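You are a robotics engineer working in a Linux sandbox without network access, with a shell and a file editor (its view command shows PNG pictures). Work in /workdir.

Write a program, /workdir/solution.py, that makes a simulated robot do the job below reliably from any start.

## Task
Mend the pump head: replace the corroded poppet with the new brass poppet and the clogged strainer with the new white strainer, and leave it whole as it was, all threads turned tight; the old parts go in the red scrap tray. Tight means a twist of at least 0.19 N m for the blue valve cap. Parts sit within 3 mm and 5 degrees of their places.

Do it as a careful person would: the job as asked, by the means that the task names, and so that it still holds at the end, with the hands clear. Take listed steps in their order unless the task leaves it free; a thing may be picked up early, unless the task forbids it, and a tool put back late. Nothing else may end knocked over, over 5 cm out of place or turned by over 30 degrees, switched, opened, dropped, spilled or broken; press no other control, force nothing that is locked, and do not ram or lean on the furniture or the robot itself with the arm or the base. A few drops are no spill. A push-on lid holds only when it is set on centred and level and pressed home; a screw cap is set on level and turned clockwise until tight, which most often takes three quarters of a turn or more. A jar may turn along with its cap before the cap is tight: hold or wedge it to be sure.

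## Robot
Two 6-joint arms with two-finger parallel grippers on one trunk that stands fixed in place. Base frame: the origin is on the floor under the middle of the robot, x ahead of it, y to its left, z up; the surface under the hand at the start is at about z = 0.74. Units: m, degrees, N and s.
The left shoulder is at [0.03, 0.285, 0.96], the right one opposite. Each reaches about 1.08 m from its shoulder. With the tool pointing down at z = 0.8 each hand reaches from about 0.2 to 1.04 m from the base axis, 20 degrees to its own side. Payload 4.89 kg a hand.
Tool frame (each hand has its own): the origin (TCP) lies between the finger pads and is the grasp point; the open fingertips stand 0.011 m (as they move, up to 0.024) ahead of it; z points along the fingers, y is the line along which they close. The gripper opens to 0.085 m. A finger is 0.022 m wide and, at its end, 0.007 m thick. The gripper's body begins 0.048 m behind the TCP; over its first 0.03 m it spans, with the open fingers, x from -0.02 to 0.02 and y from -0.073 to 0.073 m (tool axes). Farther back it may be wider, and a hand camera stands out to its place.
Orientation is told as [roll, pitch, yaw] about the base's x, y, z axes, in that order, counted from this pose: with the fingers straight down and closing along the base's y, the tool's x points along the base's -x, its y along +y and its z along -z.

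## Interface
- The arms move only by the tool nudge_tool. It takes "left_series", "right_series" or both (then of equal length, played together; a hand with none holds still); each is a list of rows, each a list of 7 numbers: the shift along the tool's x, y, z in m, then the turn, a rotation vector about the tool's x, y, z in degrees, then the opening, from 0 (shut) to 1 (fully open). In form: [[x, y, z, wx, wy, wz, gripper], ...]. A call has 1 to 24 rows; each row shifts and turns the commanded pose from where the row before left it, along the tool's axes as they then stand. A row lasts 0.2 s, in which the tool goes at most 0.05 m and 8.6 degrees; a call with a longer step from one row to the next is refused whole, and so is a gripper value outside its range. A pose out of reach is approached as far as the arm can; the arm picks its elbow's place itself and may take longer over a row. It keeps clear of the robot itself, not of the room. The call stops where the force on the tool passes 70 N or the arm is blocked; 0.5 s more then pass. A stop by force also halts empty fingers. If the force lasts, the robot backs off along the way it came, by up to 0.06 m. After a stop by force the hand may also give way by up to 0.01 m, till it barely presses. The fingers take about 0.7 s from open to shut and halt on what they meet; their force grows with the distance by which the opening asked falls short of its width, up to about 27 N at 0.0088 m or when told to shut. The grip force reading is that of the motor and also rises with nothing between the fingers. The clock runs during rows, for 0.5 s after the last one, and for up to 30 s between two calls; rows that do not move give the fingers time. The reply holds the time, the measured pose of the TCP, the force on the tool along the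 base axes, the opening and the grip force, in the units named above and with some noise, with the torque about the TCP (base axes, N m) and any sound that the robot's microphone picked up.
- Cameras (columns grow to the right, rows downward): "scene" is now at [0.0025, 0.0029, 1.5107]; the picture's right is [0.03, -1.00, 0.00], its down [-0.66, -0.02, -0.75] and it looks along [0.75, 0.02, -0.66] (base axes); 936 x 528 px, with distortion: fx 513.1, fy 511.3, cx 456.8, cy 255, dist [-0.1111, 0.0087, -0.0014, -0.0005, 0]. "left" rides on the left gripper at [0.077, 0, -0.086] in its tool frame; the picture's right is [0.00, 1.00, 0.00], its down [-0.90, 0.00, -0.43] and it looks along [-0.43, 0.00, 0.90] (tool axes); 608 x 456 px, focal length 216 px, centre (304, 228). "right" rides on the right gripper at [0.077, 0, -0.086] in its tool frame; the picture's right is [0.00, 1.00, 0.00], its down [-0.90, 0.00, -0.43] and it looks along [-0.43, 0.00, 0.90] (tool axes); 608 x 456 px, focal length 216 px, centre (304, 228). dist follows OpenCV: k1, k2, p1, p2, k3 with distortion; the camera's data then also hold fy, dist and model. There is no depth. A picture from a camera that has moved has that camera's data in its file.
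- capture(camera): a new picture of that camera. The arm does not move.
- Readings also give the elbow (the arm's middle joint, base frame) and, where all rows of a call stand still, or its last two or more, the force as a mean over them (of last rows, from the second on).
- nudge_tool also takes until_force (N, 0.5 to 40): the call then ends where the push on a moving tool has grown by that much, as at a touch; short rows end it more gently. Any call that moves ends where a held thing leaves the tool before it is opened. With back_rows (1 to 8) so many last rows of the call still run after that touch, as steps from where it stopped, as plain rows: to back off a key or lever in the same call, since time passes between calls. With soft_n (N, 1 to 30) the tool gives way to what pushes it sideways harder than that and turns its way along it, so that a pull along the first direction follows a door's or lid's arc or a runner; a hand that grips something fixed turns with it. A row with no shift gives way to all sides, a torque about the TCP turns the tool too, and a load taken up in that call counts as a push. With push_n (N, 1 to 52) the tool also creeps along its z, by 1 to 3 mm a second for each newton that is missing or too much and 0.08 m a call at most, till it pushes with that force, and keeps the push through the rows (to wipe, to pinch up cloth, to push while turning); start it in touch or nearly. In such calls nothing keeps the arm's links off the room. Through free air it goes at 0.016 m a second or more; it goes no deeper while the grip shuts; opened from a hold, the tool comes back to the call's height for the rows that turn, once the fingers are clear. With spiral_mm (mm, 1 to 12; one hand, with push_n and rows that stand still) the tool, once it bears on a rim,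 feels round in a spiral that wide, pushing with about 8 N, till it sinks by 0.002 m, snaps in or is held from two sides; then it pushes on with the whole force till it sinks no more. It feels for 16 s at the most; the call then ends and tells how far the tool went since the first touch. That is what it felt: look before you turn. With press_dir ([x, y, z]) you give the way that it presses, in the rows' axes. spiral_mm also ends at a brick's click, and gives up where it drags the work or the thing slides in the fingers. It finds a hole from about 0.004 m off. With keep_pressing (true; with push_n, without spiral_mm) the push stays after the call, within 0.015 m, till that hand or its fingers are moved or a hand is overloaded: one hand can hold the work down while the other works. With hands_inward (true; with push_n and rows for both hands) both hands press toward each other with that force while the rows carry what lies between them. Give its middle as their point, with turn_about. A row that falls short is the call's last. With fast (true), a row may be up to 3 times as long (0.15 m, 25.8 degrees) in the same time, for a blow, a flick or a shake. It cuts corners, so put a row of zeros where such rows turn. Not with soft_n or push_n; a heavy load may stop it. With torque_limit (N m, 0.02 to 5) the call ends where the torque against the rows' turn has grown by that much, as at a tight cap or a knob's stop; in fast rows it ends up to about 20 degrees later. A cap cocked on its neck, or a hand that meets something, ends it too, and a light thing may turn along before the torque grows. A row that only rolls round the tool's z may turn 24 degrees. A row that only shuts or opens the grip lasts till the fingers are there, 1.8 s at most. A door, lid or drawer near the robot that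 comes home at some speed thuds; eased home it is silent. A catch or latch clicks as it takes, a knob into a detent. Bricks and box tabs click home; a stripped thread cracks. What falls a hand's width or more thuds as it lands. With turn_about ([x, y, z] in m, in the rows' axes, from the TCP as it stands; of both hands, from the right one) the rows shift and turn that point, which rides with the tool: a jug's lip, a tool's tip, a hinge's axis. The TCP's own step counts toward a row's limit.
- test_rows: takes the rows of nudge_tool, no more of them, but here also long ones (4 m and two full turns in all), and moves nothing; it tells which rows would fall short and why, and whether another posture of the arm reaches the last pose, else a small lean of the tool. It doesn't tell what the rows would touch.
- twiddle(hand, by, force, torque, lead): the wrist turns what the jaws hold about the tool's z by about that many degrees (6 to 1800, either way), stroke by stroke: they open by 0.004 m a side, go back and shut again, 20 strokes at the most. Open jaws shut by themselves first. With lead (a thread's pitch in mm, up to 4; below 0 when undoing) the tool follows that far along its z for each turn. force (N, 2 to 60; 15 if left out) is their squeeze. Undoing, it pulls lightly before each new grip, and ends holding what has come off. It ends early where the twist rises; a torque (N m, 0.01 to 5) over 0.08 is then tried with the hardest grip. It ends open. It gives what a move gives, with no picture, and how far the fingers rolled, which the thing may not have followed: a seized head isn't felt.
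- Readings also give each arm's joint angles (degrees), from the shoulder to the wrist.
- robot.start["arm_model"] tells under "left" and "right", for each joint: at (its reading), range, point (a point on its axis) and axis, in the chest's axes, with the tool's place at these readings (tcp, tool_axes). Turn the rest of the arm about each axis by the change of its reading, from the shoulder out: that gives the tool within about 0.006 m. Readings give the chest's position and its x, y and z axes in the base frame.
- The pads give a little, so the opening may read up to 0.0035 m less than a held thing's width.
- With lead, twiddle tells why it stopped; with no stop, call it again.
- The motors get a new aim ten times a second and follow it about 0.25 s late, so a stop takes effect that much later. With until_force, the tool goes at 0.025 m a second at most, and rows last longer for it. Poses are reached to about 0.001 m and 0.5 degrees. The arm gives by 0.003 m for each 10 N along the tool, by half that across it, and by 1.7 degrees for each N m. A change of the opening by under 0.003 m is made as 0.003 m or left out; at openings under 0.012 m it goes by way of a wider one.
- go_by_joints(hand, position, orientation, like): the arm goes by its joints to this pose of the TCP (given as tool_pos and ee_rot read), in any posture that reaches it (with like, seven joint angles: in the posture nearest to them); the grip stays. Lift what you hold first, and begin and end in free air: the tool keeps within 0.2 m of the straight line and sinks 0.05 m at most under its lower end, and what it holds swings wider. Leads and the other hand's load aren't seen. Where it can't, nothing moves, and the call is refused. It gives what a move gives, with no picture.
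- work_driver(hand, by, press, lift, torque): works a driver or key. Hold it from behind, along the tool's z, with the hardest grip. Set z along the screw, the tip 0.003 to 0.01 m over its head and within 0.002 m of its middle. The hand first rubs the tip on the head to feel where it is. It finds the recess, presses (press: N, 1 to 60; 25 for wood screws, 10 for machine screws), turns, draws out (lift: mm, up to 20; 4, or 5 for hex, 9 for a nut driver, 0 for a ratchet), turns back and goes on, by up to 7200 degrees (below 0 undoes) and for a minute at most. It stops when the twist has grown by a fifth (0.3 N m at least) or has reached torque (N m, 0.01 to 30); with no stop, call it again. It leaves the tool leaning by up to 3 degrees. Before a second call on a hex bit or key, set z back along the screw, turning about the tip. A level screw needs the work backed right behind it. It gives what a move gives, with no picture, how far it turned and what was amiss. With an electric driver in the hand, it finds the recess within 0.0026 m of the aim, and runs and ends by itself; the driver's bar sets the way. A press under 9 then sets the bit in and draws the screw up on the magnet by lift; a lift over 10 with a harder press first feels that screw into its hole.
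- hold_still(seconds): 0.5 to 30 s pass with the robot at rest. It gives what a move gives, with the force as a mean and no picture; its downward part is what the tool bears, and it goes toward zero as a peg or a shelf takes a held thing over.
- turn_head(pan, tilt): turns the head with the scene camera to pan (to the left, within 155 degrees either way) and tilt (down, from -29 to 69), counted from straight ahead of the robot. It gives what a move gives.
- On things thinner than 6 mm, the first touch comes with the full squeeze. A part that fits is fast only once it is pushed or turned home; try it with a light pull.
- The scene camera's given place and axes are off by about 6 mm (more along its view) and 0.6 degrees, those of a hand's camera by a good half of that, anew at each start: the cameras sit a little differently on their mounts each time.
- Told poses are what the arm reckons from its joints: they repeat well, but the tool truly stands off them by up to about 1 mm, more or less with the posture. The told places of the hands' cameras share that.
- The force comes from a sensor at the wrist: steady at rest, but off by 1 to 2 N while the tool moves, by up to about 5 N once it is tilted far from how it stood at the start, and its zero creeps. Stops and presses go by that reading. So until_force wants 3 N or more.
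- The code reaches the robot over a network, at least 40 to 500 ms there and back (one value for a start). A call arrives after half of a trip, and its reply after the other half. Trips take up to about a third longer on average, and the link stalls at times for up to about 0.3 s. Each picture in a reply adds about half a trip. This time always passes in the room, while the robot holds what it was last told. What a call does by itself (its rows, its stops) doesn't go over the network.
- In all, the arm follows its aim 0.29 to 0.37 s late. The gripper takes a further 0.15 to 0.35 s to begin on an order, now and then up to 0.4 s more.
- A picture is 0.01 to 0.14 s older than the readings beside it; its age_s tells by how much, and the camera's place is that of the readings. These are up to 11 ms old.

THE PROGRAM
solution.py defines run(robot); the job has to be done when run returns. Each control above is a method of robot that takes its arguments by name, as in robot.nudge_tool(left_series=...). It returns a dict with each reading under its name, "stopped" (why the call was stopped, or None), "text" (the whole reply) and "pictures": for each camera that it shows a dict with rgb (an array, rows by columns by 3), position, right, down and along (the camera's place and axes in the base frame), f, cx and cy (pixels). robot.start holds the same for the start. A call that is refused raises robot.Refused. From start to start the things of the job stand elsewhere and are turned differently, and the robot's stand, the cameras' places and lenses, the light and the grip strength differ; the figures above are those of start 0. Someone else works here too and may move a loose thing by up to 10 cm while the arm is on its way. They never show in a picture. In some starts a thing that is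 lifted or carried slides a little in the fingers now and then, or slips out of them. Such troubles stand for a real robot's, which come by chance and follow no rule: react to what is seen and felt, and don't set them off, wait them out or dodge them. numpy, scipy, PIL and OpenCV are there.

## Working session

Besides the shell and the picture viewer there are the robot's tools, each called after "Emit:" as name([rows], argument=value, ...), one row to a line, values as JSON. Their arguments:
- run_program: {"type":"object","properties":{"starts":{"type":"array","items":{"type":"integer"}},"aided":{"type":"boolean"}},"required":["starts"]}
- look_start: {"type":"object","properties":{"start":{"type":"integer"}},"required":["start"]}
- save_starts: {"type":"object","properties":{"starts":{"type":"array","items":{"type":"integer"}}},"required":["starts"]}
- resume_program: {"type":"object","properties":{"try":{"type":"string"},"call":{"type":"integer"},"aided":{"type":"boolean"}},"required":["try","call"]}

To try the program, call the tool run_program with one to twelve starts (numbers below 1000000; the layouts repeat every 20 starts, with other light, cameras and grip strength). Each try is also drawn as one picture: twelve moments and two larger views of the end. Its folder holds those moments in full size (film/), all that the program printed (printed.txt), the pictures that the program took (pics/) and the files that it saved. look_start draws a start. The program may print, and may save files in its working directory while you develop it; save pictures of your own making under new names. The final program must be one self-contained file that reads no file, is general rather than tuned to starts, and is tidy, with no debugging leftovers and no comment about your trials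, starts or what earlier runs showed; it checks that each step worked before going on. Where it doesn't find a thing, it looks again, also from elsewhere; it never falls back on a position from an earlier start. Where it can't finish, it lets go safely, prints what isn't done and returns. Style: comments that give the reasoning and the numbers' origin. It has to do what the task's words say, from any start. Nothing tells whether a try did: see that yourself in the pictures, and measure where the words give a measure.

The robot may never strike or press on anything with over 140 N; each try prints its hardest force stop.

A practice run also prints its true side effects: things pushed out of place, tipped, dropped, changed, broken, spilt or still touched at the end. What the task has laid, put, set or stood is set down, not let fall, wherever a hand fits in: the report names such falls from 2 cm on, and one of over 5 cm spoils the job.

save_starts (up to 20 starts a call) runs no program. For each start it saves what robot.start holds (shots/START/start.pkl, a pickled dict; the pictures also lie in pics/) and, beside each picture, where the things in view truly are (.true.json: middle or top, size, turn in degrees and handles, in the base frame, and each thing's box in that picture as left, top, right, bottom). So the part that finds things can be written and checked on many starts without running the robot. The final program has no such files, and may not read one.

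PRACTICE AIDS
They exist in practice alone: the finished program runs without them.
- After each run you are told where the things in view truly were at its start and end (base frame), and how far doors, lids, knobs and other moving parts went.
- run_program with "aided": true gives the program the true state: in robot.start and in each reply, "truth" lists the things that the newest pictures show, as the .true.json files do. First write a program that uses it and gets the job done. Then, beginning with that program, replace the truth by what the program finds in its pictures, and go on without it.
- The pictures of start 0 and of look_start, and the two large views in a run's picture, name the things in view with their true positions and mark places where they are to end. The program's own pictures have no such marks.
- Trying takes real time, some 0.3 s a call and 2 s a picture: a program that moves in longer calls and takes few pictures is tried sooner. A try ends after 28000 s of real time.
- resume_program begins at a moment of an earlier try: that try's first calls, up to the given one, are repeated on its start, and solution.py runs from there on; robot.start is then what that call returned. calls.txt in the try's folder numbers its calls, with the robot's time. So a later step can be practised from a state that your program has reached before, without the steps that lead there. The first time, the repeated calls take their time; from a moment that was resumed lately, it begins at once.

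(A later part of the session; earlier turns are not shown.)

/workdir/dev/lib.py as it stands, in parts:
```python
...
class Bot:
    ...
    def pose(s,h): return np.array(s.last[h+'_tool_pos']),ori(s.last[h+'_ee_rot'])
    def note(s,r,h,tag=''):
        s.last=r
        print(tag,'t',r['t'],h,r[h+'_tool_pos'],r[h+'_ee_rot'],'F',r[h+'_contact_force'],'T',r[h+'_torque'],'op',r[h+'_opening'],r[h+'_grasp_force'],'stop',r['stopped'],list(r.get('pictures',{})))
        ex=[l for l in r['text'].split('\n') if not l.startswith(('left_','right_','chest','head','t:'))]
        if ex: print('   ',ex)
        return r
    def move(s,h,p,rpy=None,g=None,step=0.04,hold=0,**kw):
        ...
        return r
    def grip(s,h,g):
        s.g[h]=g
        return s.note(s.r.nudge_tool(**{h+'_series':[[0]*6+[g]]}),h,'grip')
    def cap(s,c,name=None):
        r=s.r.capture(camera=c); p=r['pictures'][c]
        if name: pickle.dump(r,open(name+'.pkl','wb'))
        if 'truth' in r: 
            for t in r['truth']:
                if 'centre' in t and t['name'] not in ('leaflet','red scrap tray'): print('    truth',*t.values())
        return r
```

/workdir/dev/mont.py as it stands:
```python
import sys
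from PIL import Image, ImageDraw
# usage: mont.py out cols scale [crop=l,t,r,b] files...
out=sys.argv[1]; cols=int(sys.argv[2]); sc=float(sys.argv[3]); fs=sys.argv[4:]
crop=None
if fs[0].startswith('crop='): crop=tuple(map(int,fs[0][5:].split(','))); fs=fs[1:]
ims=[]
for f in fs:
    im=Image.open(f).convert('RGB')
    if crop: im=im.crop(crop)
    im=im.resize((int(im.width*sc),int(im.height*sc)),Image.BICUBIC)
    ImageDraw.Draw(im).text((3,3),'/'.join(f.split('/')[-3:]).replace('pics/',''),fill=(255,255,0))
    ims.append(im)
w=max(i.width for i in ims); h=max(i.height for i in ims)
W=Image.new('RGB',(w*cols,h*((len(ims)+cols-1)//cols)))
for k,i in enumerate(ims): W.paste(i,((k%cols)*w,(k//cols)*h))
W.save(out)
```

```bash
cd /workdir; grep -v -e truth -e "joints allow" runs/005_start0/printed.txt | cut -c1-160 ; python3 dev/mont.py /tmp/a.png 5 1.5 crop=184,130,424,370 $(ls runs/005_start0/pics/*_right.png | tail -16)
```

```text
move t 207.7 right [0.8397, 0.0003, 0.93] [0.2, 0.2, 0.3] F [-0.4, 0.1, -0.1] T [-0.03, -0.06, 0.0] op 0.0423 0.0 stop None []
move t 209.3 right [0.8395, -0.0001, 0.8951] [0.1, 0.2, 0.3] F [-0.2, -0.1, -0.1] T [0.02, -0.03, 0.0] op 0.0423 0.1 stop None []
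grip t 212.0 right [0.8395, -0.0001, 0.895] [0.1, 0.2, 0.3] F [-0.1, 0.1, 0.2] T [-0.01, -0.01, 0.01] op 0.0188 15.7 stop None []
move t 214.9 right [0.8405, -0.0006, 0.9503] [0.1, 0.2, 0.3] F [-0.3, 0.3, -0.4] T [-0.04, -0.03, 0.0] op 0.0188 16.0 stop None []
move t 217.5 right [0.7197, -0.1201, 0.9491] [0.2, 0.2, 0.3] F [0.0, 0.4, -0.4] T [-0.06, 0.02, -0.01] op 0.0188 16.3 stop None []
move t 219.7 right [0.7205, -0.1196, 0.7853] [0.1, 0.2, 0.3] F [-0.1, 0.2, 0.2] T [-0.03, 0.01, 0.02] op 0.0188 16.0 stop None []
move t 221.8 right [0.7206, -0.1206, 0.7727] [0.1, 0.2, 0.3] F [-0.5, 0.0, 0.5] T [0.02, -0.04, 0.02] op 0.0188 15.8 stop stopped in row 7 (right hand): the for
grip t 223.5 right [0.7206, -0.1206, 0.7727] [0.1, 0.2, 0.3] F [-0.2, 0.0, -0.4] T [0.02, -0.01, 0.01] op 0.0432 0.1 stop None []
move t 225.3 right [0.7192, -0.1199, 0.8201] [0.1, 0.2, 0.3] F [-0.1, 0.3, -0.5] T [-0.04, -0.01, 0.0] op 0.0432 0.0 stop None []
move t 227.3 right [0.7197, -0.1201, 0.9501] [0.2, 0.2, 0.3] F [-0.1, 0.1, -0.7] T [-0.02, -0.01, -0.01] op 0.0432 0.1 stop None []
move t 229.5 right [0.8401, -0.0, 0.9501] [0.1, 0.2, 0.3] F [-0.4, -0.3, 0.3] T [0.03, -0.06, 0.01] op 0.034 0.2 stop None []
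move t 231.9 right [0.8407, -0.0005, 0.8948] [0.1, 0.3, 0.3] F [-0.5, -0.3, 0.3] T [0.03, -0.06, 0.02] op 0.034 0.0 stop None []
grip t 233.9 right [0.8407, -0.0004, 0.895] [0.1, 0.2, 0.3] F [-0.4, 0.2, 0.5] T [0.01, -0.02, 0.0] op 0.012 26.7 stop None []
move t 236.9 right [0.8403, 0.0002, 0.95] [0.1, 0.2, 0.3] F [-0.3, 0.2, -0.7] T [-0.03, -0.03, -0.02] op 0.012 27.2 stop None []
move t 239.3 right [0.8689, -0.2349, 0.9504] [0.2, 0.2, 0.3] F [0.2, 0.4, -0.8] T [-0.07, 0.05, 0.0] op 0.012 26.7 stop None []
move t 241.2 right [0.8703, -0.2348, 0.8] [0.1, 0.2, 0.3] F [-0.5, 0.2, -0.6] T [-0.03, -0.06, 0.02] op 0.012 26.9 stop None []
move t 243.0 right [0.8702, -0.2348, 0.7869] [0.1, 0.2, 0.3] F [0.4, 0.4, 0.4] T [-0.04, 0.02, 0.02] op 0.012 26.9 stop stopped in row 5 (right hand): the force
grip t 244.4 right [0.8702, -0.2348, 0.7869] [0.1, 0.2, 0.3] F [0.0, 0.4, 0.1] T [-0.05, 0.01, 0.01] op 0.0335 0.1 stop None []
move t 246.2 right [0.8695, -0.236, 0.9497] [0.1, 0.2, 0.3] F [0.0, 0.1, -0.2] T [-0.01, 0.01, 0.0] op 0.0335 0.0 stop None []
move t 249.5 right [0.8412, -0.0005, 0.9505] [0.2, 0.2, 0.2] F [-0.3, -0.4, 0.5] T [0.06, -0.03, 0.01] op 0.0853 0.0 stop None []
move t 251.9 right [0.8399, 0.0007, 0.89] [0.1, 0.2, 0.2] F [-0.3, 0.0, -0.4] T [0.0, -0.03, 0.02] op 0.0853 0.1 stop None []
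move t 253.3 right [0.7994, -0.0004, 0.8894] [0.2, 0.2, 0.2] F [-0.3, -0.1, -0.2] T [0.02, -0.03, 0.01] op 0.0853 0.0 stop None []
move t 255.2 right [0.8004, 0.0009, 0.9307] [0.1, 0.2, 0.2] F [-0.2, 0.1, -0.3] T [-0.02, -0.02, -0.01] op 0.0853 0.1 stop None []
```

View /tmp/a.png

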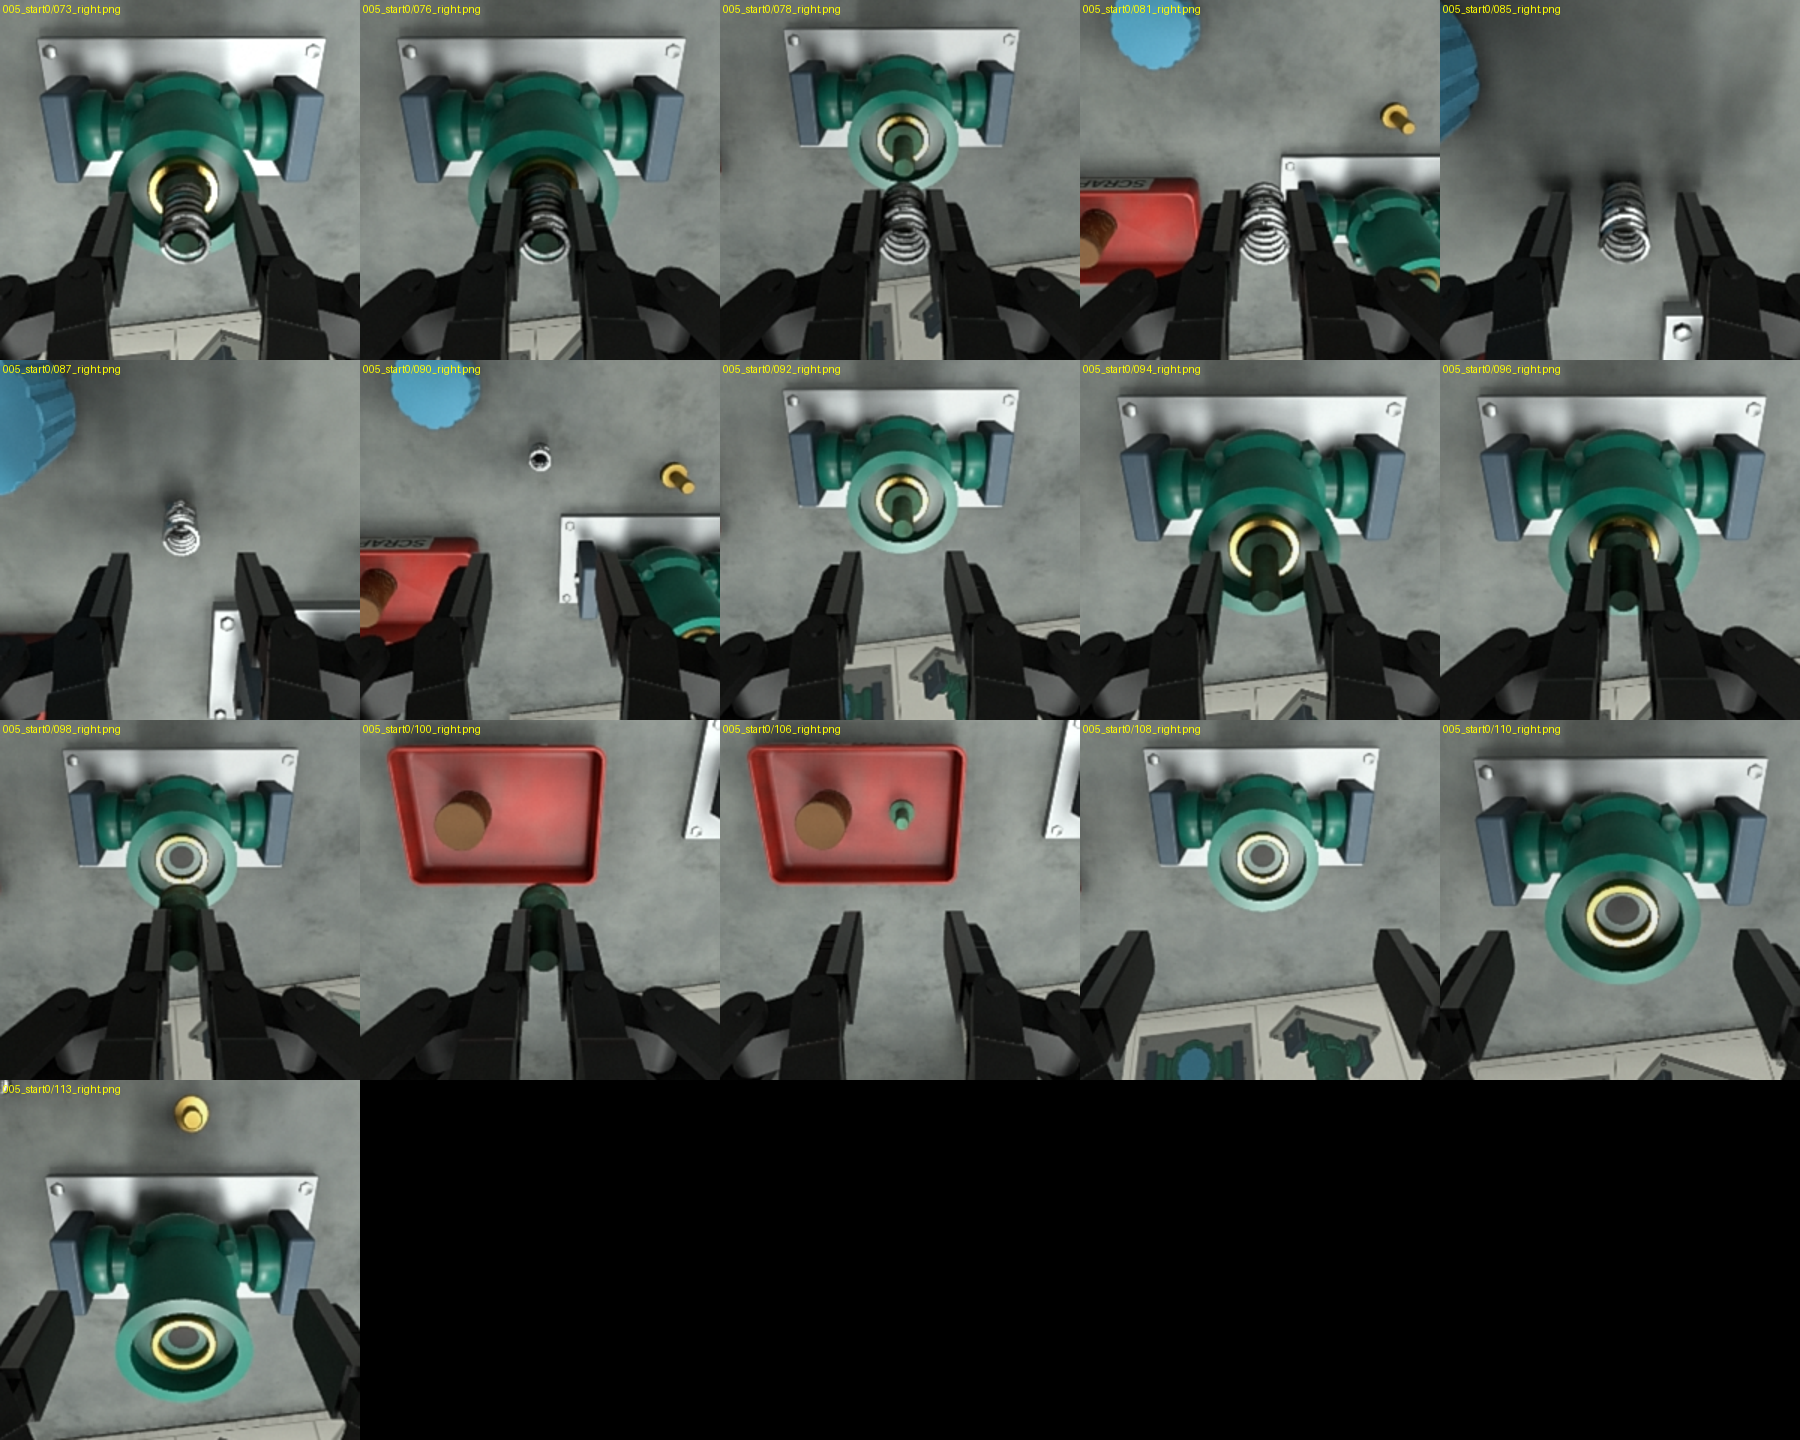

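```bash
cd /workdir; python3 - <<'EOF'
s=open('dev/lib.py').read()
s=s.replace("ex=[l for l in r['text'].split('\\n') if not l.startswith(('left_','right_','chest','head','t:'))]","ex=[l for l in r['text'].split('\\n') if not l.startswith(('left_','right_','chest','head','t:')) and 'joints allow' not in l]")
s=s.replace("    def grip(s,h,g):","""    def fine(s,h,p,rpy=(0,0,0),**kw):
        s.move(h,p,rpy,hold=2,**kw)
        for i in range(3):
            q,R=s.pose(h)
            if np.linalg.norm(q-p)<0.00025: break
            s.move(h,p,rpy,hold=2)
    def tr(s,*names):
        r=s.r.capture(camera='scene')
        for t in r['truth']:
            if 'centre' in t and any(n in t['name'] for n in names): print('    TRUTH',*t.values())
    def grip(s,h,g):""")
s=s.replace("if 'truth' in r: \n","if 'truth' in r and 0: \n")
open('dev/lib.py','w').write(s)
EOF
cat > dev/e5.py <<'EOF'
def run(robot):
    b=Bot(robot); H='right'
    b.move(H,[0.742,0.006,0.93],[0,0,0],g=0.5)
    b.fine(H,[0.742,0.006,0.83]); b.cap(H)
    b.fine(H,[0.742,0.006,0.783],step=0.02); b.cap(H)
    b.grip(H,0); b.cap(H)
    b.move(H,[0.742,0.006,0.93],step=0.02); b.cap(H)
    b.fine(H,[0.84,0,0.93]); b.fine(H,[0.84,0,0.91]); b.cap(H)
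    b.move(H,[0.84,0,0.885],step=0.003,until_force=3); b.cap(H)
    b.grip(H,0.4); b.move(H,[0.84,0,0.95],step=0.02); b.cap(H); b.tr('poppet')
    b.move(H,[0.721,-0.121,0.95],g=0.5);b.fine(H,[0.721,-0.121,0.773]); b.grip(H,0.15)
    b.move(H,[0.721,-0.121,0.95]); b.fine(H,[0.84,0,0.95]); b.fine(H,[0.84,0,0.93]); b.cap(H)
    b.move(H,[0.84,0,0.885],step=0.003,until_force=3); b.cap(H)
    b.grip(H,0.4); b.move(H,[0.84,0,0.95],step=0.02); b.cap(H); b.tr('poppet','spring')
    b.move(H,[0.65,-0.3,0.98])
    H='left'
    b.move(H,[0.864,0.215,0.93],[0,0,0],g=0.8);b.fine(H,[0.864,0.215,0.83]); b.cap(H); b.fine(H,[0.864,0.215,0.78]); b.grip(H,0.4); b.cap(H)
    b.move(H,[0.864,0.215,0.95]); b.fine(H,[0.84,0,0.95]);b.cap(H)
    b.move(H,[0.84,0,0.885],step=0.003,until_force=3); b.cap(H)
    b.grip(H,0.7); b.move(H,[0.84,0,0.95],step=0.02); b.cap(H); b.tr('poppet','spring','strainer')
    b.move(H,[0.6,0.35,1.0])
    H='right'
    b.move(H,[0.661,-0.2,0.9],g=1);b.fine(H,[0.661,-0.2,0.776]); b.grip(H,0)
    b.move(H,[0.661,-0.2,0.96]); b.fine(H,[0.84,0,0.96]);b.cap(H)
    b.move(H,[0.84,0,0.91],step=0.005,until_force=3)
    b.move(H,[0.84,0,0.885],step=0.003,until_force=3); b.cap(H); b.tr('cap')
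EOF
cat dev/lib.py dev/e5.py > solution.py; tail -1 runs/005_start0/calls.txt
```

```text
98 255.2 s nudge_tool
```

Emit:
resume_program(try="005_start0", call=98, aided=true)

```text
start 0: the program ran to its end; ended at 392 s after 91 calls; force stops 0; side effects: rw cap is still touched; picture: runs/006_start0/film.png
truly, at the start (base frame, m): brass poppet middle [0.742, 0.006, 0.76], turned -29.0 degrees; white strainer middle [0.864, 0.215, 0.763], turned -144.0 degrees; blue valve cap middle [0.84, 0.0, 0.881], turned -90.0 degrees; red scrap tray top [0.87, -0.27, 0.744], turned -90.0 degrees; red scrap tray middle [0.87, -0.27, 0.757], turned -90.0 degrees
truly, at the end (base frame, m): white strainer middle [0.841, -0.001, 0.875], turned -145.0 degrees; blue valve cap middle [0.84, 0.0, 0.887], turned 59.0 degrees; corroded poppet middle [0.869, -0.235, 0.764], turned -90.0 degrees; clogged strainer middle [0.869, -0.301, 0.767], turned -90.0 degrees; red scrap tray top [0.87, -0.27, 0.744], turned -90.0 degrees; red scrap tray middle [0.87, -0.27, 0.757], turned -90.0 degrees; leaflet middle [1.164, 0.058, 0.873], turned -81.0 degrees
 white strainer [0.841, -0.001, 0.875] [0.04, 0.04, 0.047] -145.0 0 [0.852, 0.899]
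    TRUTH corroded poppet [0.869, -0.235, 0.764] [0.023, 0.023, 0.04] -90.0 0 [0.744, 0.784]
    TRUTH clogged strainer [0.869, -0.301, 0.767] [0.04, 0.04, 0.047] -90.0 0 [0.744, 0.791]
move t 365.0 left [0.6017, 0.3508, 0.9996] [-0.2, 0.0, 0.4] F [0.0, 0.2, 0.4] T [-0.02, 0.02, -0.03] op 0.0596 0.0 stop None []
move t 367.5 right [0.6602, -0.2012, 0.8999] [-0.4, -0.1, 0.1] F [-0.2, 0.0, -0.2] T [0.0, -0.02, 0.01] op 0.0853 0.0 stop None []
move t 369.5 right [0.6613, -0.2, 0.7765] [0.1, 0.1, 0.1] F [-0.1, -0.4, 0.4] T [0.06, -0.02, 0.01] op 0.0853 0.1 stop None []
move t 371.0 right [0.6613, -0.2, 0.7765] [0.1, 0.1, 0.1] F [0.1, -0.2, 0.6] T [0.02, 0.02, 0.01] op 0.0853 0.1 stop None []
move t 372.4 right [0.6609, -0.2, 0.775] [0.1, -0.4, 0.1] F [-0.1, 0.2, 0.1] T [-0.02, -0.03, 0.02] op 0.0853 0.2 stop None []
move t 373.9 right [0.661, -0.1999, 0.7762] [-0.4, 0.1, -0.4] F [-0.2, 0.1, -0.1] T [0.01, -0.02, 0.01] op 0.0853 0.0 stop None []
grip t 376.4 right [0.661, -0.1999, 0.7763] [-0.5, 0.1, -0.4] F [-0.2, 0.0, -0.3] T [0.0, 0.01, 0.01] op 0.0572 26.6 stop None []
move t 379.1 right [0.6617, -0.1998, 0.9593] [-0.5, 0.2, -0.5] F [-0.3, 0.1, -0.6] T [0.0, -0.03, -0.01] op 0.0572 26.4 stop None []
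move t 381.9 right [0.8385, 0.0002, 0.9611] [0.4, -0.2, 0.0] F [-0.2, 0.0, -0.3] T [0.02, -0.04, 0.0] op 0.0572 26.8 stop None []
move t 383.4 right [0.84, 0.0006, 0.9597] [-0.1, 0.3, 0.1] F [0.1, 0.4, -0.9] T [-0.05, 0.02, 0.0] op 0.0572 27.2 stop None []
move t 384.8 right [0.8401, -0.0008, 0.9601] [-0.1, -0.2, 0.1] F [-0.1, 0.3, -1.0] T [-0.03, -0.02, 0.01] op 0.0572 26.4 stop None []
move t 386.3 right [0.8403, 0.0001, 0.9596] [-0.1, -0.2, 0.1] F [-0.2, 0.0, -0.7] T [0.01, -0.03, 0.01] op 0.0572 26.6 stop None []
move t 389.5 right [0.8403, 0.0002, 0.9096] [-0.1, -0.2, 0.1] F [0.0, 0.1, -0.9] T [-0.01, 0.0, 0.02] op 0.0572 26.2 stop None []
move t 391.6 right [0.8398, 0.0002, 0.8986] [-0.2, -0.2, 0.1] F [0.3, 0.4, -0.1] T [-0.03, 0.04, 0.03] op 0.0572 26.4 stop stopped in row 7 (right hand): the force on the tool changed by as much as was asked; the commanded pose now lies on the row's line, as far along as the tool got []
    ["stopped in row 7 (right hand): the force on the tool changed by as much as was asked; the commanded pose now lies on the row's line, as far along as the tool got"]
    TRUTH blue valve cap [0.84, 0.0, 0.887] [0.058, 0.058, 0.049] 59.0 0 [0.862, 0.911]
```

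```bash
cd /workdir; grep -v -e "joints allow" -e '\["stopped' runs/006_start0/printed.txt | cut -c1-150 | head -90 ; python3 dev/mont.py /tmp/a.png 5 1.5 crop=184,130,424,370 $(ls runs/006_start0/pics/*_{right,left}.png | sort | tail -17)
```

```text
move t 256.5 right [0.7415, 0.005, 0.9298] [0.2, -0.2, 0.2] F [-0.2, -0.1, -0.1] T [0.03, -0.02, 0.0] op 0.0432 0.0 stop None []
move t 258.4 right [0.7422, 0.0067, 0.8305] [-0.3, -0.1, -0.3] F [0.3, -0.2, 0.1] T [0.05, 0.04, 0.01] op 0.0432 0.0 stop None []
move t 259.8 right [0.7421, 0.0062, 0.8295] [0.1, 0.3, 0.1] F [0.0, -0.1, 0.1] T [0.02, 0.01, 0.01] op 0.0432 0.0 stop None []
move t 261.3 right [0.7418, 0.006, 0.8298] [0.1, -0.2, 0.1] F [0.1, -0.3, 0.0] T [0.05, 0.02, 0.0] op 0.0432 0.1 stop None []
move t 262.7 right [0.742, 0.0061, 0.8298] [0.1, 0.3, 0.1] F [-0.2, 0.5, -0.3] T [-0.07, -0.02, -0.01] op 0.0432 0.0 stop None []
move t 265.0 right [0.742, 0.0049, 0.7838] [0.1, -0.1, -0.4] F [-0.2, 0.1, 0.0] T [0.0, -0.02, 0.02] op 0.0432 0.1 stop None []
move t 266.4 right [0.7418, 0.0061, 0.7828] [-0.4, -0.1, 0.1] F [-0.7, 0.0, -0.1] T [0.01, -0.09, 0.02] op 0.0432 0.0 stop None []
move t 267.9 right [0.7418, 0.006, 0.7827] [0.1, -0.1, 0.1] F [-0.2, 0.0, -0.3] T [0.01, -0.02, 0.01] op 0.0432 0.1 stop None []
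move t 269.3 right [0.7418, 0.006, 0.7827] [0.1, -0.1, 0.1] F [-0.2, 0.1, 0.0] T [0.0, -0.03, 0.01] op 0.0432 0.0 stop None []
grip t 271.3 right [0.742, 0.0062, 0.7829] [0.1, 0.1, 0.1] F [-0.2, 0.5, 0.3] T [0.0, -0.01, 0.0] op 0.012 27.0 stop None []
move t 274.1 right [0.7429, 0.006, 0.9298] [0.1, 0.1, 0.1] F [-0.4, -0.3, -0.8] T [0.05, -0.05, 0.0] op 0.012 26.7 stop None []
move t 276.3 right [0.84, 0.0006, 0.9301] [0.1, 0.1, 0.1] F [-0.1, 0.0, -0.8] T [0.0, -0.01, 0.0] op 0.012 26.6 stop None []
move t 277.7 right [0.8401, -0.0007, 0.93] [0.1, 0.1, 0.1] F [-0.2, 0.2, -0.7] T [-0.02, -0.01, 0.01] op 0.012 26.5 stop None []
move t 279.1 right [0.8404, 0.0002, 0.9299] [-0.4, 0.1, -0.4] F [-0.3, -0.4, -0.7] T [0.06, -0.04, 0.01] op 0.012 27.3 stop None []
move t 280.6 right [0.8392, -0.0, 0.9308] [0.1, -0.4, 0.1] F [-0.2, -0.3, -0.9] T [0.05, -0.01, 0.0] op 0.012 26.1 stop None []
move t 282.1 right [0.8403, -0.0003, 0.9097] [0.1, 0.1, 0.1] F [-0.3, 0.5, -0.5] T [-0.07, -0.03, 0.0] op 0.012 26.6 stop None []
move t 283.5 right [0.8402, -0.0002, 0.9097] [0.1, 0.1, 0.1] F [-0.1, 0.4, -0.5] T [-0.05, -0.01, 0.01] op 0.012 27.2 stop None []
move t 284.9 right [0.8402, -0.0002, 0.9097] [0.1, 0.1, 0.1] F [0.0, 0.3, -0.6] T [-0.04, -0.01, 0.0] op 0.012 27.0 stop None []
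move t 286.4 right [0.8393, 0.001, 0.9104] [-0.4, 0.1, -0.4] F [0.3, 0.2, -0.6] T [-0.02, 0.05, 0.01] op 0.012 26.7 stop None []
move t 289.0 right [0.8399, 0.0003, 0.895] [-0.4, 0.1, -0.4] F [-0.4, -0.2, 0.3] T [0.02, -0.04, 0.02] op 0.012 26.3 stop stopped in row 8 (right hand
grip t 291.0 right [0.8399, 0.0003, 0.895] [-0.4, 0.1, -0.4] F [-0.3, -0.2, 0.2] T [0.04, -0.03, 0.02] op 0.0335 0.0 stop None []
move t 292.4 right [0.84, -0.0006, 0.9497] [-0.3, -0.1, -0.4] F [-0.4, -0.2, -0.3] T [0.03, -0.04, 0.0] op 0.0335 0.0 stop None []
    TRUTH brass poppet [0.84, 0.0, 0.872] [0.023, 0.023, 0.04] -29.0 0 [0.852, 0.892]
    TRUTH corroded poppet [0.869, -0.235, 0.764] [0.023, 0.023, 0.04] -90.0 0 [0.744, 0.784]
move t 295.0 right [0.721, -0.1208, 0.95] [-0.2, -0.2, -0.4] F [-0.4, -0.1, -0.3] T [0.02, -0.03, 0.01] op 0.0428 0.1 stop None []
move t 297.2 right [0.7214, -0.1206, 0.7734] [0.1, 0.1, 0.1] F [-0.2, 0.0, 0.1] T [0.0, -0.03, 0.01] op 0.0428 0.0 stop None []
move t 298.7 right [0.7212, -0.1215, 0.7733] [0.1, 0.1, 0.1] F [-0.2, -0.2, -0.1] T [0.04, -0.01, 0.02] op 0.0428 0.1 stop None []
move t 300.1 right [0.7205, -0.1207, 0.7724] [-0.4, 0.1, 0.1] F [-0.7, 0.0, 0.0] T [0.01, -0.09, 0.02] op 0.0428 0.0 stop None []
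move t 301.6 right [0.7213, -0.1214, 0.7735] [0.1, -0.4, -0.4] F [-0.4, 0.1, 0.3] T [-0.01, -0.03, 0.0] op 0.0428 0.1 stop None []
grip t 304.1 right [0.7213, -0.1214, 0.7735] [0.1, -0.4, -0.4] F [-0.6, 0.1, -0.1] T [-0.01, -0.07, 0.0] op 0.0188 16.5 stop None []
move t 305.9 right [0.7211, -0.1211, 0.9489] [0.1, -0.3, -0.4] F [0.1, 0.2, -0.5] T [-0.03, 0.02, 0.0] op 0.0188 15.7 stop None []
move t 308.3 right [0.8396, 0.0007, 0.9506] [0.1, 0.1, 0.1] F [-0.2, -0.5, -0.3] T [0.08, -0.02, -0.01] op 0.0188 16.2 stop None []
move t 309.8 right [0.8408, -0.0001, 0.9498] [0.1, 0.1, 0.1] F [0.1, -0.1, -0.7] T [0.01, 0.04, 0.01] op 0.0188 16.4 stop None []
move t 311.2 right [0.8394, -0.0002, 0.9501] [0.1, 0.1, 0.1] F [-0.4, 0.2, -0.4] T [-0.02, -0.05, 0.0] op 0.0188 15.5 stop None []
move t 312.7 right [0.8405, 0.0001, 0.9499] [-0.4, -0.4, 0.1] F [-0.3, 0.0, -0.3] T [-0.01, -0.04, 0.0] op 0.0188 16.5 stop None []
move t 314.1 right [0.8393, -0.0, 0.9301] [0.1, 0.1, -0.4] F [0.0, -0.3, -0.3] T [0.03, 0.02, 0.01] op 0.0188 15.5 stop None []
move t 315.6 right [0.8403, 0.0003, 0.9304] [0.1, 0.1, 0.1] F [-0.5, -0.3, -0.2] T [0.04, -0.06, 0.01] op 0.0188 15.5 stop None []
move t 317.1 right [0.8403, 0.0003, 0.9304] [0.1, 0.1, 0.1] F [-0.1, -0.3, -0.2] T [0.04, -0.01, 0.01] op 0.0188 16.1 stop None []
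move t 318.5 right [0.8393, -0.0011, 0.9292] [0.1, 0.1, 0.1] F [0.0, 0.2, -0.6] T [-0.02, 0.02, 0.0] op 0.0188 15.8 stop None []
move t 322.4 right [0.8409, 0.0003, 0.8954] [0.1, 0.1, 0.1] F [-0.3, -0.2, 0.3] T [0.03, -0.04, 0.02] op 0.0188 16.4 stop stopped in row 14 (right han
grip t 324.2 right [0.8409, 0.0003, 0.8954] [-0.4, 0.1, 0.1] F [-0.4, 0.1, -0.2] T [-0.01, -0.05, 0.01] op 0.034 0.0 stop None []
move t 325.7 right [0.8393, -0.0004, 0.9506] [-0.3, -0.2, 0.1] F [-0.2, -0.2, -0.2] T [0.03, 0.0, -0.02] op 0.034 0.0 stop None []
    TRUTH brass poppet [0.84, 0.0, 0.872] [0.023, 0.023, 0.04] -29.0 0 [0.852, 0.892]
    TRUTH valve spring [0.84, 0.0, 0.878] [0.019, 0.02, 0.032] -90.0 0 [0.862, 0.894]
    TRUTH corroded poppet [0.869, -0.235, 0.764] [0.023, 0.023, 0.04] -90.0 0 [0.744, 0.784]
move t 329.9 right [0.6499, -0.2993, 0.9796] [-0.3, -0.2, 0.1] F [0.3, 0.5, -0.1] T [-0.07, 0.06, -0.01] op 0.034 0.1 stop None []
move t 333.1 left [0.8639, 0.2145, 0.9301] [0.2, 0.3, -0.2] F [0.8, 0.6, 0.0] T [-0.09, 0.11, -0.02] op 0.0684 0.0 stop None []
move t 334.9 left [0.8641, 0.2151, 0.8304] [-0.3, -0.3, 0.4] F [0.3, 0.7, 0.5] T [-0.09, 0.06, -0.01] op 0.0684 0.0 stop None []
move t 336.4 left [0.8643, 0.2146, 0.8296] [0.2, -0.3, -0.2] F [0.3, 0.6, 0.4] T [-0.08, 0.06, -0.01] op 0.0684 0.0 stop None []
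move t 337.8 left [0.8644, 0.2146, 0.8296] [0.2, 0.2, -0.1] F [0.2, 0.3, 0.0] T [-0.03, 0.03, -0.01] op 0.0684 0.0 stop None []
move t 339.3 left [0.8642, 0.2156, 0.8309] [-0.3, 0.2, -0.1] F [0.2, -0.2, 0.5] T [0.02, 0.04, -0.02] op 0.0684 0.0 stop None []
move t 341.3 left [0.864, 0.2152, 0.7801] [0.2, -0.3, 0.4] F [0.5, -0.1, 0.3] T [0.01, 0.06, -0.02] op 0.0684 0.1 stop None []
grip t 343.6 left [0.864, 0.2152, 0.7802] [0.2, -0.3, 0.3] F [0.2, 0.0, 0.5] T [-0.01, 0.03, -0.02] op 0.0392 16.3 stop None []
move t 345.8 left [0.864, 0.2153, 0.949] [0.2, -0.2, 0.3] F [0.3, 0.7, -0.5] T [-0.11, 0.04, -0.02] op 0.0392 16.4 stop None []
move t 348.2 left [0.8396, -0.0001, 0.9512] [-0.4, 0.2, -0.1] F [0.2, 0.5, 0.2] T [-0.07, 0.05, -0.03] op 0.0392 16.4 stop None []
move t 349.6 left [0.8404, -0.0004, 0.9502] [0.1, -0.3, -0.1] F [0.7, 0.1, 0.5] T [-0.01, 0.11, -0.01] op 0.0392 16.3 stop None []
move t 351.1 left [0.8396, 0.0008, 0.9499] [0.1, 0.2, -0.1] F [0.5, 0.4, 0.7] T [-0.05, 0.09, -0.02] op 0.0392 16.4 stop None []
move t 352.5 left [0.8405, -0.0004, 0.9496] [0.1, 0.2, -0.1] F [0.3, 0.7, 0.4] T [-0.11, 0.06, -0.03] op 0.0392 16.1 stop None []
move t 358.0 left [0.8403, -0.0, 0.8919] [0.1, 0.2, -0.1] F [0.1, 0.3, 1.4] T [-0.03, 0.06, 0.0] op 0.0392 16.1 stop stopped in row 22 (left hand): th
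grip t 359.8 left [0.8403, 0.0001, 0.8919] [0.1, 0.2, -0.1] F [0.0, 0.1, 0.7] T [0.0, 0.0, 0.0] op 0.0596 0.0 stop None []
move t 361.3 left [0.8393, -0.0003, 0.9501] [0.1, 0.0, 0.4] F [0.3, 0.6, 0.5] T [-0.08, 0.06, -0.04] op 0.0596 0.0 stop None []
    TRUTH brass poppet [0.84, 0.0, 0.872] [0.023, 0.023, 0.04] -29.0 0 [0.852, 0.892]
    TRUTH valve spring [0.84, 0.0, 0.878] [0.019, 0.02, 0.032] -90.0 0 [0.862, 0.894]
    TRUTH white strainer [0.841, -0.001, 0.875] [0.04, 0.04, 0.047] -145.0 0 [0.852, 0.899]
    TRUTH corroded poppet [0.869, -0.235, 0.764] [0.023, 0.023, 0.04] -90.0 0 [0.744, 0.784]
    TRUTH clogged strainer [0.869, -0.301, 0.767] [0.04, 0.04, 0.047] -90.0 0 [0.744, 0.791]
move t 365.0 left [0.6017, 0.3508, 0.9996] [-0.2, 0.0, 0.4] F [0.0, 0.2, 0.4] T [-0.02, 0.02, -0.03] op 0.0596 0.0 stop None []
move t 367.5 right [0.6602, -0.2012, 0.8999] [-0.4, -0.1, 0.1] F [-0.2, 0.0, -0.2] T [0.0, -0.02, 0.01] op 0.0853 0.0 stop None []
move t 369.5 right [0.6613, -0.2, 0.7765] [0.1, 0.1, 0.1] F [-0.1, -0.4, 0.4] T [0.06, -0.02, 0.01] op 0.0853 0.1 stop None []
move t 371.0 right [0.6613, -0.2, 0.7765] [0.1, 0.1, 0.1] F [0.1, -0.2, 0.6] T [0.02, 0.02, 0.01] op 0.0853 0.1 stop None []
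move t 372.4 right [0.6609, -0.2, 0.775] [0.1, -0.4, 0.1] F [-0.1, 0.2, 0.1] T [-0.02, -0.03, 0.02] op 0.0853 0.2 stop None []
move t 373.9 right [0.661, -0.1999, 0.7762] [-0.4, 0.1, -0.4] F [-0.2, 0.1, -0.1] T [0.01, -0.02, 0.01] op 0.0853 0.0 stop None []
grip t 376.4 right [0.661, -0.1999, 0.7763] [-0.5, 0.1, -0.4] F [-0.2, 0.0, -0.3] T [0.0, 0.01, 0.01] op 0.0572 26.6 stop None []
move t 379.1 right [0.6617, -0.1998, 0.9593] [-0.5, 0.2, -0.5] F [-0.3, 0.1, -0.6] T [0.0, -0.03, -0.01] op 0.0572 26.4 stop None []
move t 381.9 right [0.8385, 0.0002, 0.9611] [0.4, -0.2, 0.0] F [-0.2, 0.0, -0.3] T [0.02, -0.04, 0.0] op 0.0572 26.8 stop None []
move t 383.4 right [0.84, 0.0006, 0.9597] [-0.1, 0.3, 0.1] F [0.1, 0.4, -0.9] T [-0.05, 0.02, 0.0] op 0.0572 27.2 stop None []
move t 384.8 right [0.8401, -0.0008, 0.9601] [-0.1, -0.2, 0.1] F [-0.1, 0.3, -1.0] T [-0.03, -0.02, 0.01] op 0.0572 26.4 stop None []
move t 386.3 right [0.8403, 0.0001, 0.9596] [-0.1, -0.2, 0.1] F [-0.2, 0.0, -0.7] T [0.01, -0.03, 0.01] op 0.0572 26.6 stop None []
move t 389.5 right [0.8403, 0.0002, 0.9096] [-0.1, -0.2, 0.1] F [0.0, 0.1, -0.9] T [-0.01, 0.0, 0.02] op 0.0572 26.2 stop None []
move t 391.6 right [0.8398, 0.0002, 0.8986] [-0.2, -0.2, 0.1] F [0.3, 0.4, -0.1] T [-0.03, 0.04, 0.03] op 0.0572 26.4 stop stopped in row 7 (right han
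    TRUTH blue valve cap [0.84, 0.0, 0.887] [0.058, 0.058, 0.049] 59.0 0 [0.862, 0.911]
```

View /tmp/a.png

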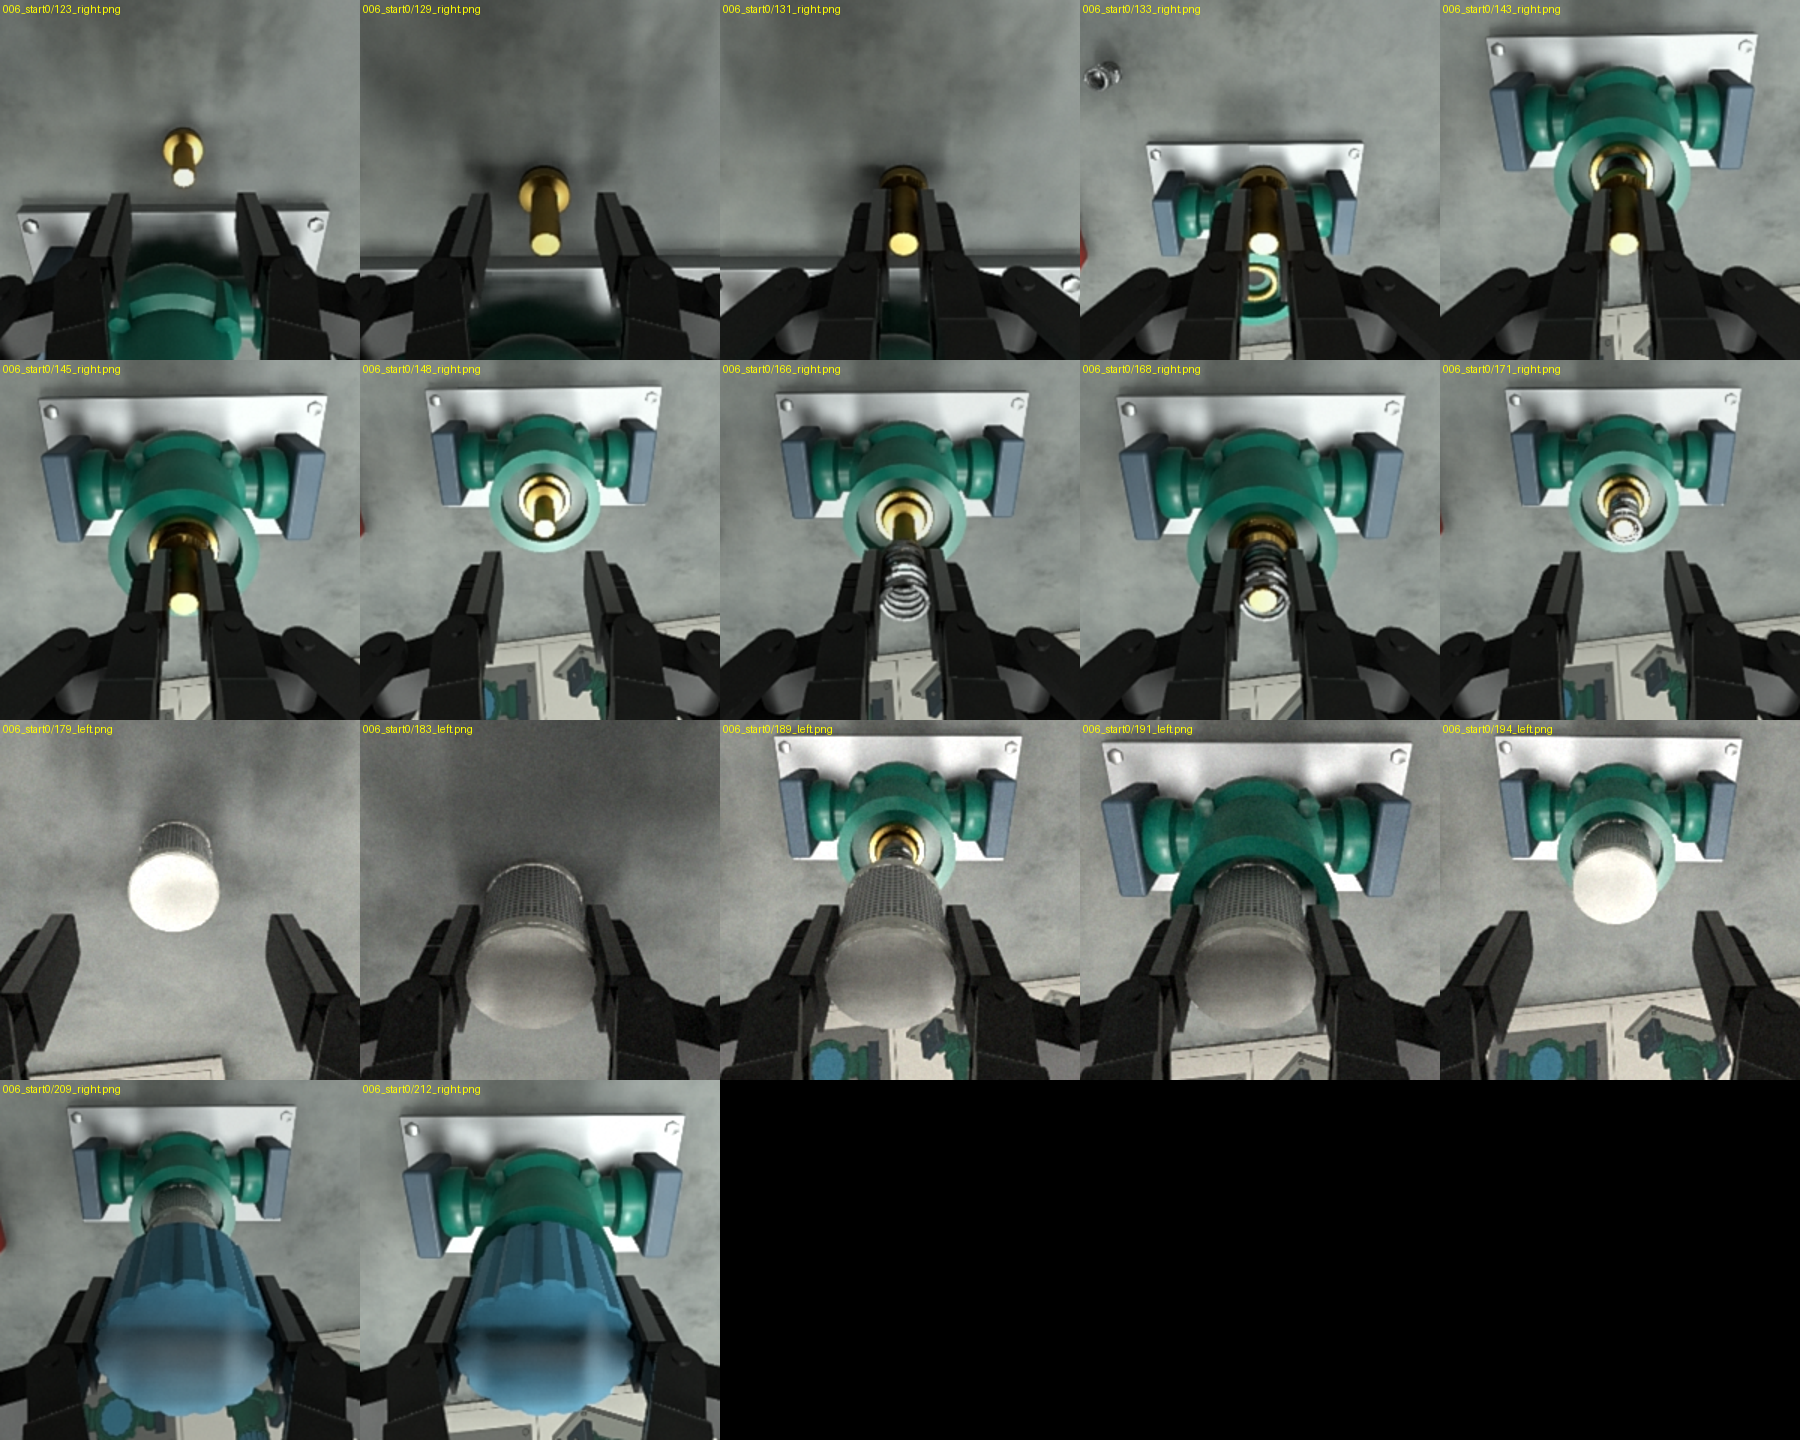

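```bash
cd /workdir; cat > dev/e6.py <<'EOF'
def run(robot):
    b=Bot(robot); H='right'
    for i in range(4):
        r=b.note(robot.twiddle(hand=H,by=1440,force=25,lead=2,torque=0.3),H,'twiddle'); b.tr('cap')
        if r['stopped'] or 'twist' in r['text'] or 'tight' in r['text']: break
    print(r['text'])
    b.grip(H,0)
    for i in range(4):
        r=b.note(robot.nudge_tool(right_series=[[0,0,0,0,0,1.,0]]*2+[[0]*7]*3),H,'turn'); b.tr('cap')
        if abs(r['right_torque'][2])>0.4: break
    b.grip(H,1)
    p,R=b.pose(H)
    b.move(H,p+[0,0,0.06]); b.move(H,[0.8,0,0.96],[0,0,0],hold=3)
    for ax in range(3):
      for d in [0.0002]*5+[-0.0002]*5+[0.002,-0.002,0]:
        row=[0]*6+[1]; row[ax]=d
        r=robot.nudge_tool(right_series=[row]); print(ax,d,r['right_tool_pos'],r['right_ee_rot'],r['right_joint angles'])
EOF
cat dev/lib.py dev/e6.py > solution.py; tail -1 runs/006_start0/calls.txt
```

```text
189 392.2 s capture
```

Emit:
resume_program(try="006_start0", call=189, aided=true)

```text
start 0: the program ran to its end; ended at 537 s after 51 calls; force stops 0; side effects: none; picture: runs/007_start0/film.png
truly, at the start (base frame, m): brass poppet middle [0.742, 0.006, 0.76], turned -29.0 degrees; white strainer middle [0.864, 0.215, 0.763], turned -144.0 degrees; blue valve cap middle [0.84, 0.0, 0.881], turned -90.0 degrees; red scrap tray top [0.87, -0.27, 0.744], turned -90.0 degrees; red scrap tray middle [0.87, -0.27, 0.757], turned -90.0 degrees
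truly, at the end (base frame, m): brass poppet middle [0.84, 0.0, 0.872], turned -29.0 degrees; valve spring middle [0.84, 0.0, 0.878], turned -90.0 degrees; white strainer middle [0.841, -0.001, 0.875], turned -145.0 degrees; blue valve cap middle [0.84, 0.0, 0.881], turned 58.0 degrees; corroded poppet middle [0.869, -0.235, 0.764], turned -90.0 degrees; clogged strainer middle [0.869, -0.301, 0.767], turned -90.0 degrees; red scrap tray top [0.87, -0.27, 0.744], turned -90.0 degrees; red scrap tray middle [0.87, -0.27, 0.757], turned -90.0 degrees; leaflet middle [1.164, 0.058, 0.873], turned -81.0 degrees
004, 0.9603] [-0.1, -0.1, 0.1] [20.6, 55.1, 0.0, 35.0, 90.1, 90.1, 20.5]
1 0.0002 [0.8, 0.0004, 0.9602] [-0.1, -0.1, 0.1] [20.6, 55.1, 0.0, 35.0, 90.1, 90.1, 20.5]
1 0.0002 [0.8, 0.0004, 0.9603] [-0.1, -0.1, 0.1] [20.6, 55.1, 0.0, 35.0, 90.1, 90.1, 20.5]
1 0.0002 [0.8, 0.0004, 0.9603] [-0.1, -0.1, 0.1] [20.6, 55.1, 0.0, 35.0, 90.1, 90.1, 20.5]
1 0.0002 [0.8001, 0.0013, 0.9606] [-0.1, -0.1, 0.1] [20.6, 55.2, 0.0, 34.8, 90.0, 90.1, 20.5]
1 0.0002 [0.8001, 0.0013, 0.9607] [-0.1, -0.1, 0.1] [20.6, 55.2, 0.0, 34.8, 90.0, 90.1, 20.5]
1 -0.0002 [0.8001, 0.0013, 0.9606] [-0.1, -0.1, 0.1] [20.6, 55.2, 0.0, 34.8, 90.0, 90.1, 20.5]
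1 -0.0002 [0.8001, 0.0013, 0.9606] [-0.1, -0.1, 0.1] [20.6, 55.2, 0.0, 34.8, 90.0, 90.1, 20.5]
1 -0.0002 [0.8001, 0.0005, 0.9605] [-0.1, -0.1, 0.1] [20.6, 55.1, 0.0, 35.0, 90.1, 90.1, 20.5]
1 -0.0002 [0.8001, 0.0005, 0.9606] [-0.1, -0.1, 0.1] [20.6, 55.1, 0.0, 35.0, 90.1, 90.1, 20.5]
1 -0.0002 [0.8001, 0.0005, 0.9606] [-0.1, -0.1, 0.1] [20.6, 55.1, 0.0, 35.0, 90.1, 90.1, 20.5]
1 0.002 [0.8001, 0.0024, 0.9605] [-0.1, -0.1, 0.1] [20.7, 55.3, 0.0, 34.6, 89.9, 90.1, 20.6]
1 -0.002 [0.8001, 0.0005, 0.9604] [-0.1, -0.1, 0.1] [20.6, 55.1, 0.0, 35.0, 90.1, 90.1, 20.5]
1 0 [0.8001, 0.0005, 0.9603] [-0.1, -0.1, 0.1] [20.6, 55.1, 0.0, 35.0, 90.1, 90.1, 20.5]
2 0.0002 [0.8001, 0.0005, 0.9603] [-0.1, -0.1, 0.1] [20.6, 55.1, 0.0, 35.0, 90.1, 90.1, 20.5]
2 0.0002 [0.8001, 0.0005, 0.9603] [-0.1, -0.1, 0.1] [20.6, 55.1, 0.0, 35.0, 90.1, 90.1, 20.5]
2 0.0002 [0.8001, 0.0005, 0.9603] [-0.1, -0.1, 0.1] [20.6, 55.1, 0.0, 35.0, 90.1, 90.1, 20.5]
2 0.0002 [0.8001, 0.0005, 0.9603] [-0.1, -0.1, 0.1] [20.6, 55.1, 0.0, 35.0, 90.1, 90.1, 20.5]
2 0.0002 [0.8002, 0.0007, 0.9593] [-0.1, -0.1, 0.1] [20.6, 55.1, 0.0, 35.2, 90.3, 90.1, 20.5]
2 -0.0002 [0.8002, 0.0007, 0.9594] [-0.1, -0.1, 0.1] [20.6, 55.1, 0.0, 35.2, 90.3, 90.1, 20.5]
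2 -0.0002 [0.8002, 0.0006, 0.9605] [-0.1, -0.1, 0.1] [20.6, 55.1, 0.0, 35.0, 90.1, 90.1, 20.5]
2 -0.0002 [0.8002, 0.0006, 0.9604] [-0.1, -0.1, 0.1] [20.6, 55.1, 0.0, 35.0, 90.1, 90.1, 20.5]
2 -0.0002 [0.8002, 0.0006, 0.9605] [-0.1, -0.1, 0.1] [20.6, 55.1, 0.0, 35.0, 90.1, 90.1, 20.5]
2 -0.0002 [0.8002, 0.0006, 0.9605] [-0.1, -0.1, 0.1] [20.6, 55.1, 0.0, 35.0, 90.1, 90.1, 20.5]
2 0.002 [0.8002, 0.0006, 0.9585] [-0.1, -0.1, 0.1] [20.6, 55.1, 0.0, 35.3, 90.4, 90.1, 20.5]
2 -0.002 [0.8, 0.0003, 0.9609] [-0.1, -0.1, 0.1] [20.6, 55.1, 0.0, 35.0, 90.1, 90.1, 20.5]
2 0 [0.8, 0.0003, 0.9607] [-0.1, -0.1, 0.1] [20.6, 55.1, 0.0, 35.0, 90.1, 90.1, 20.5]
```

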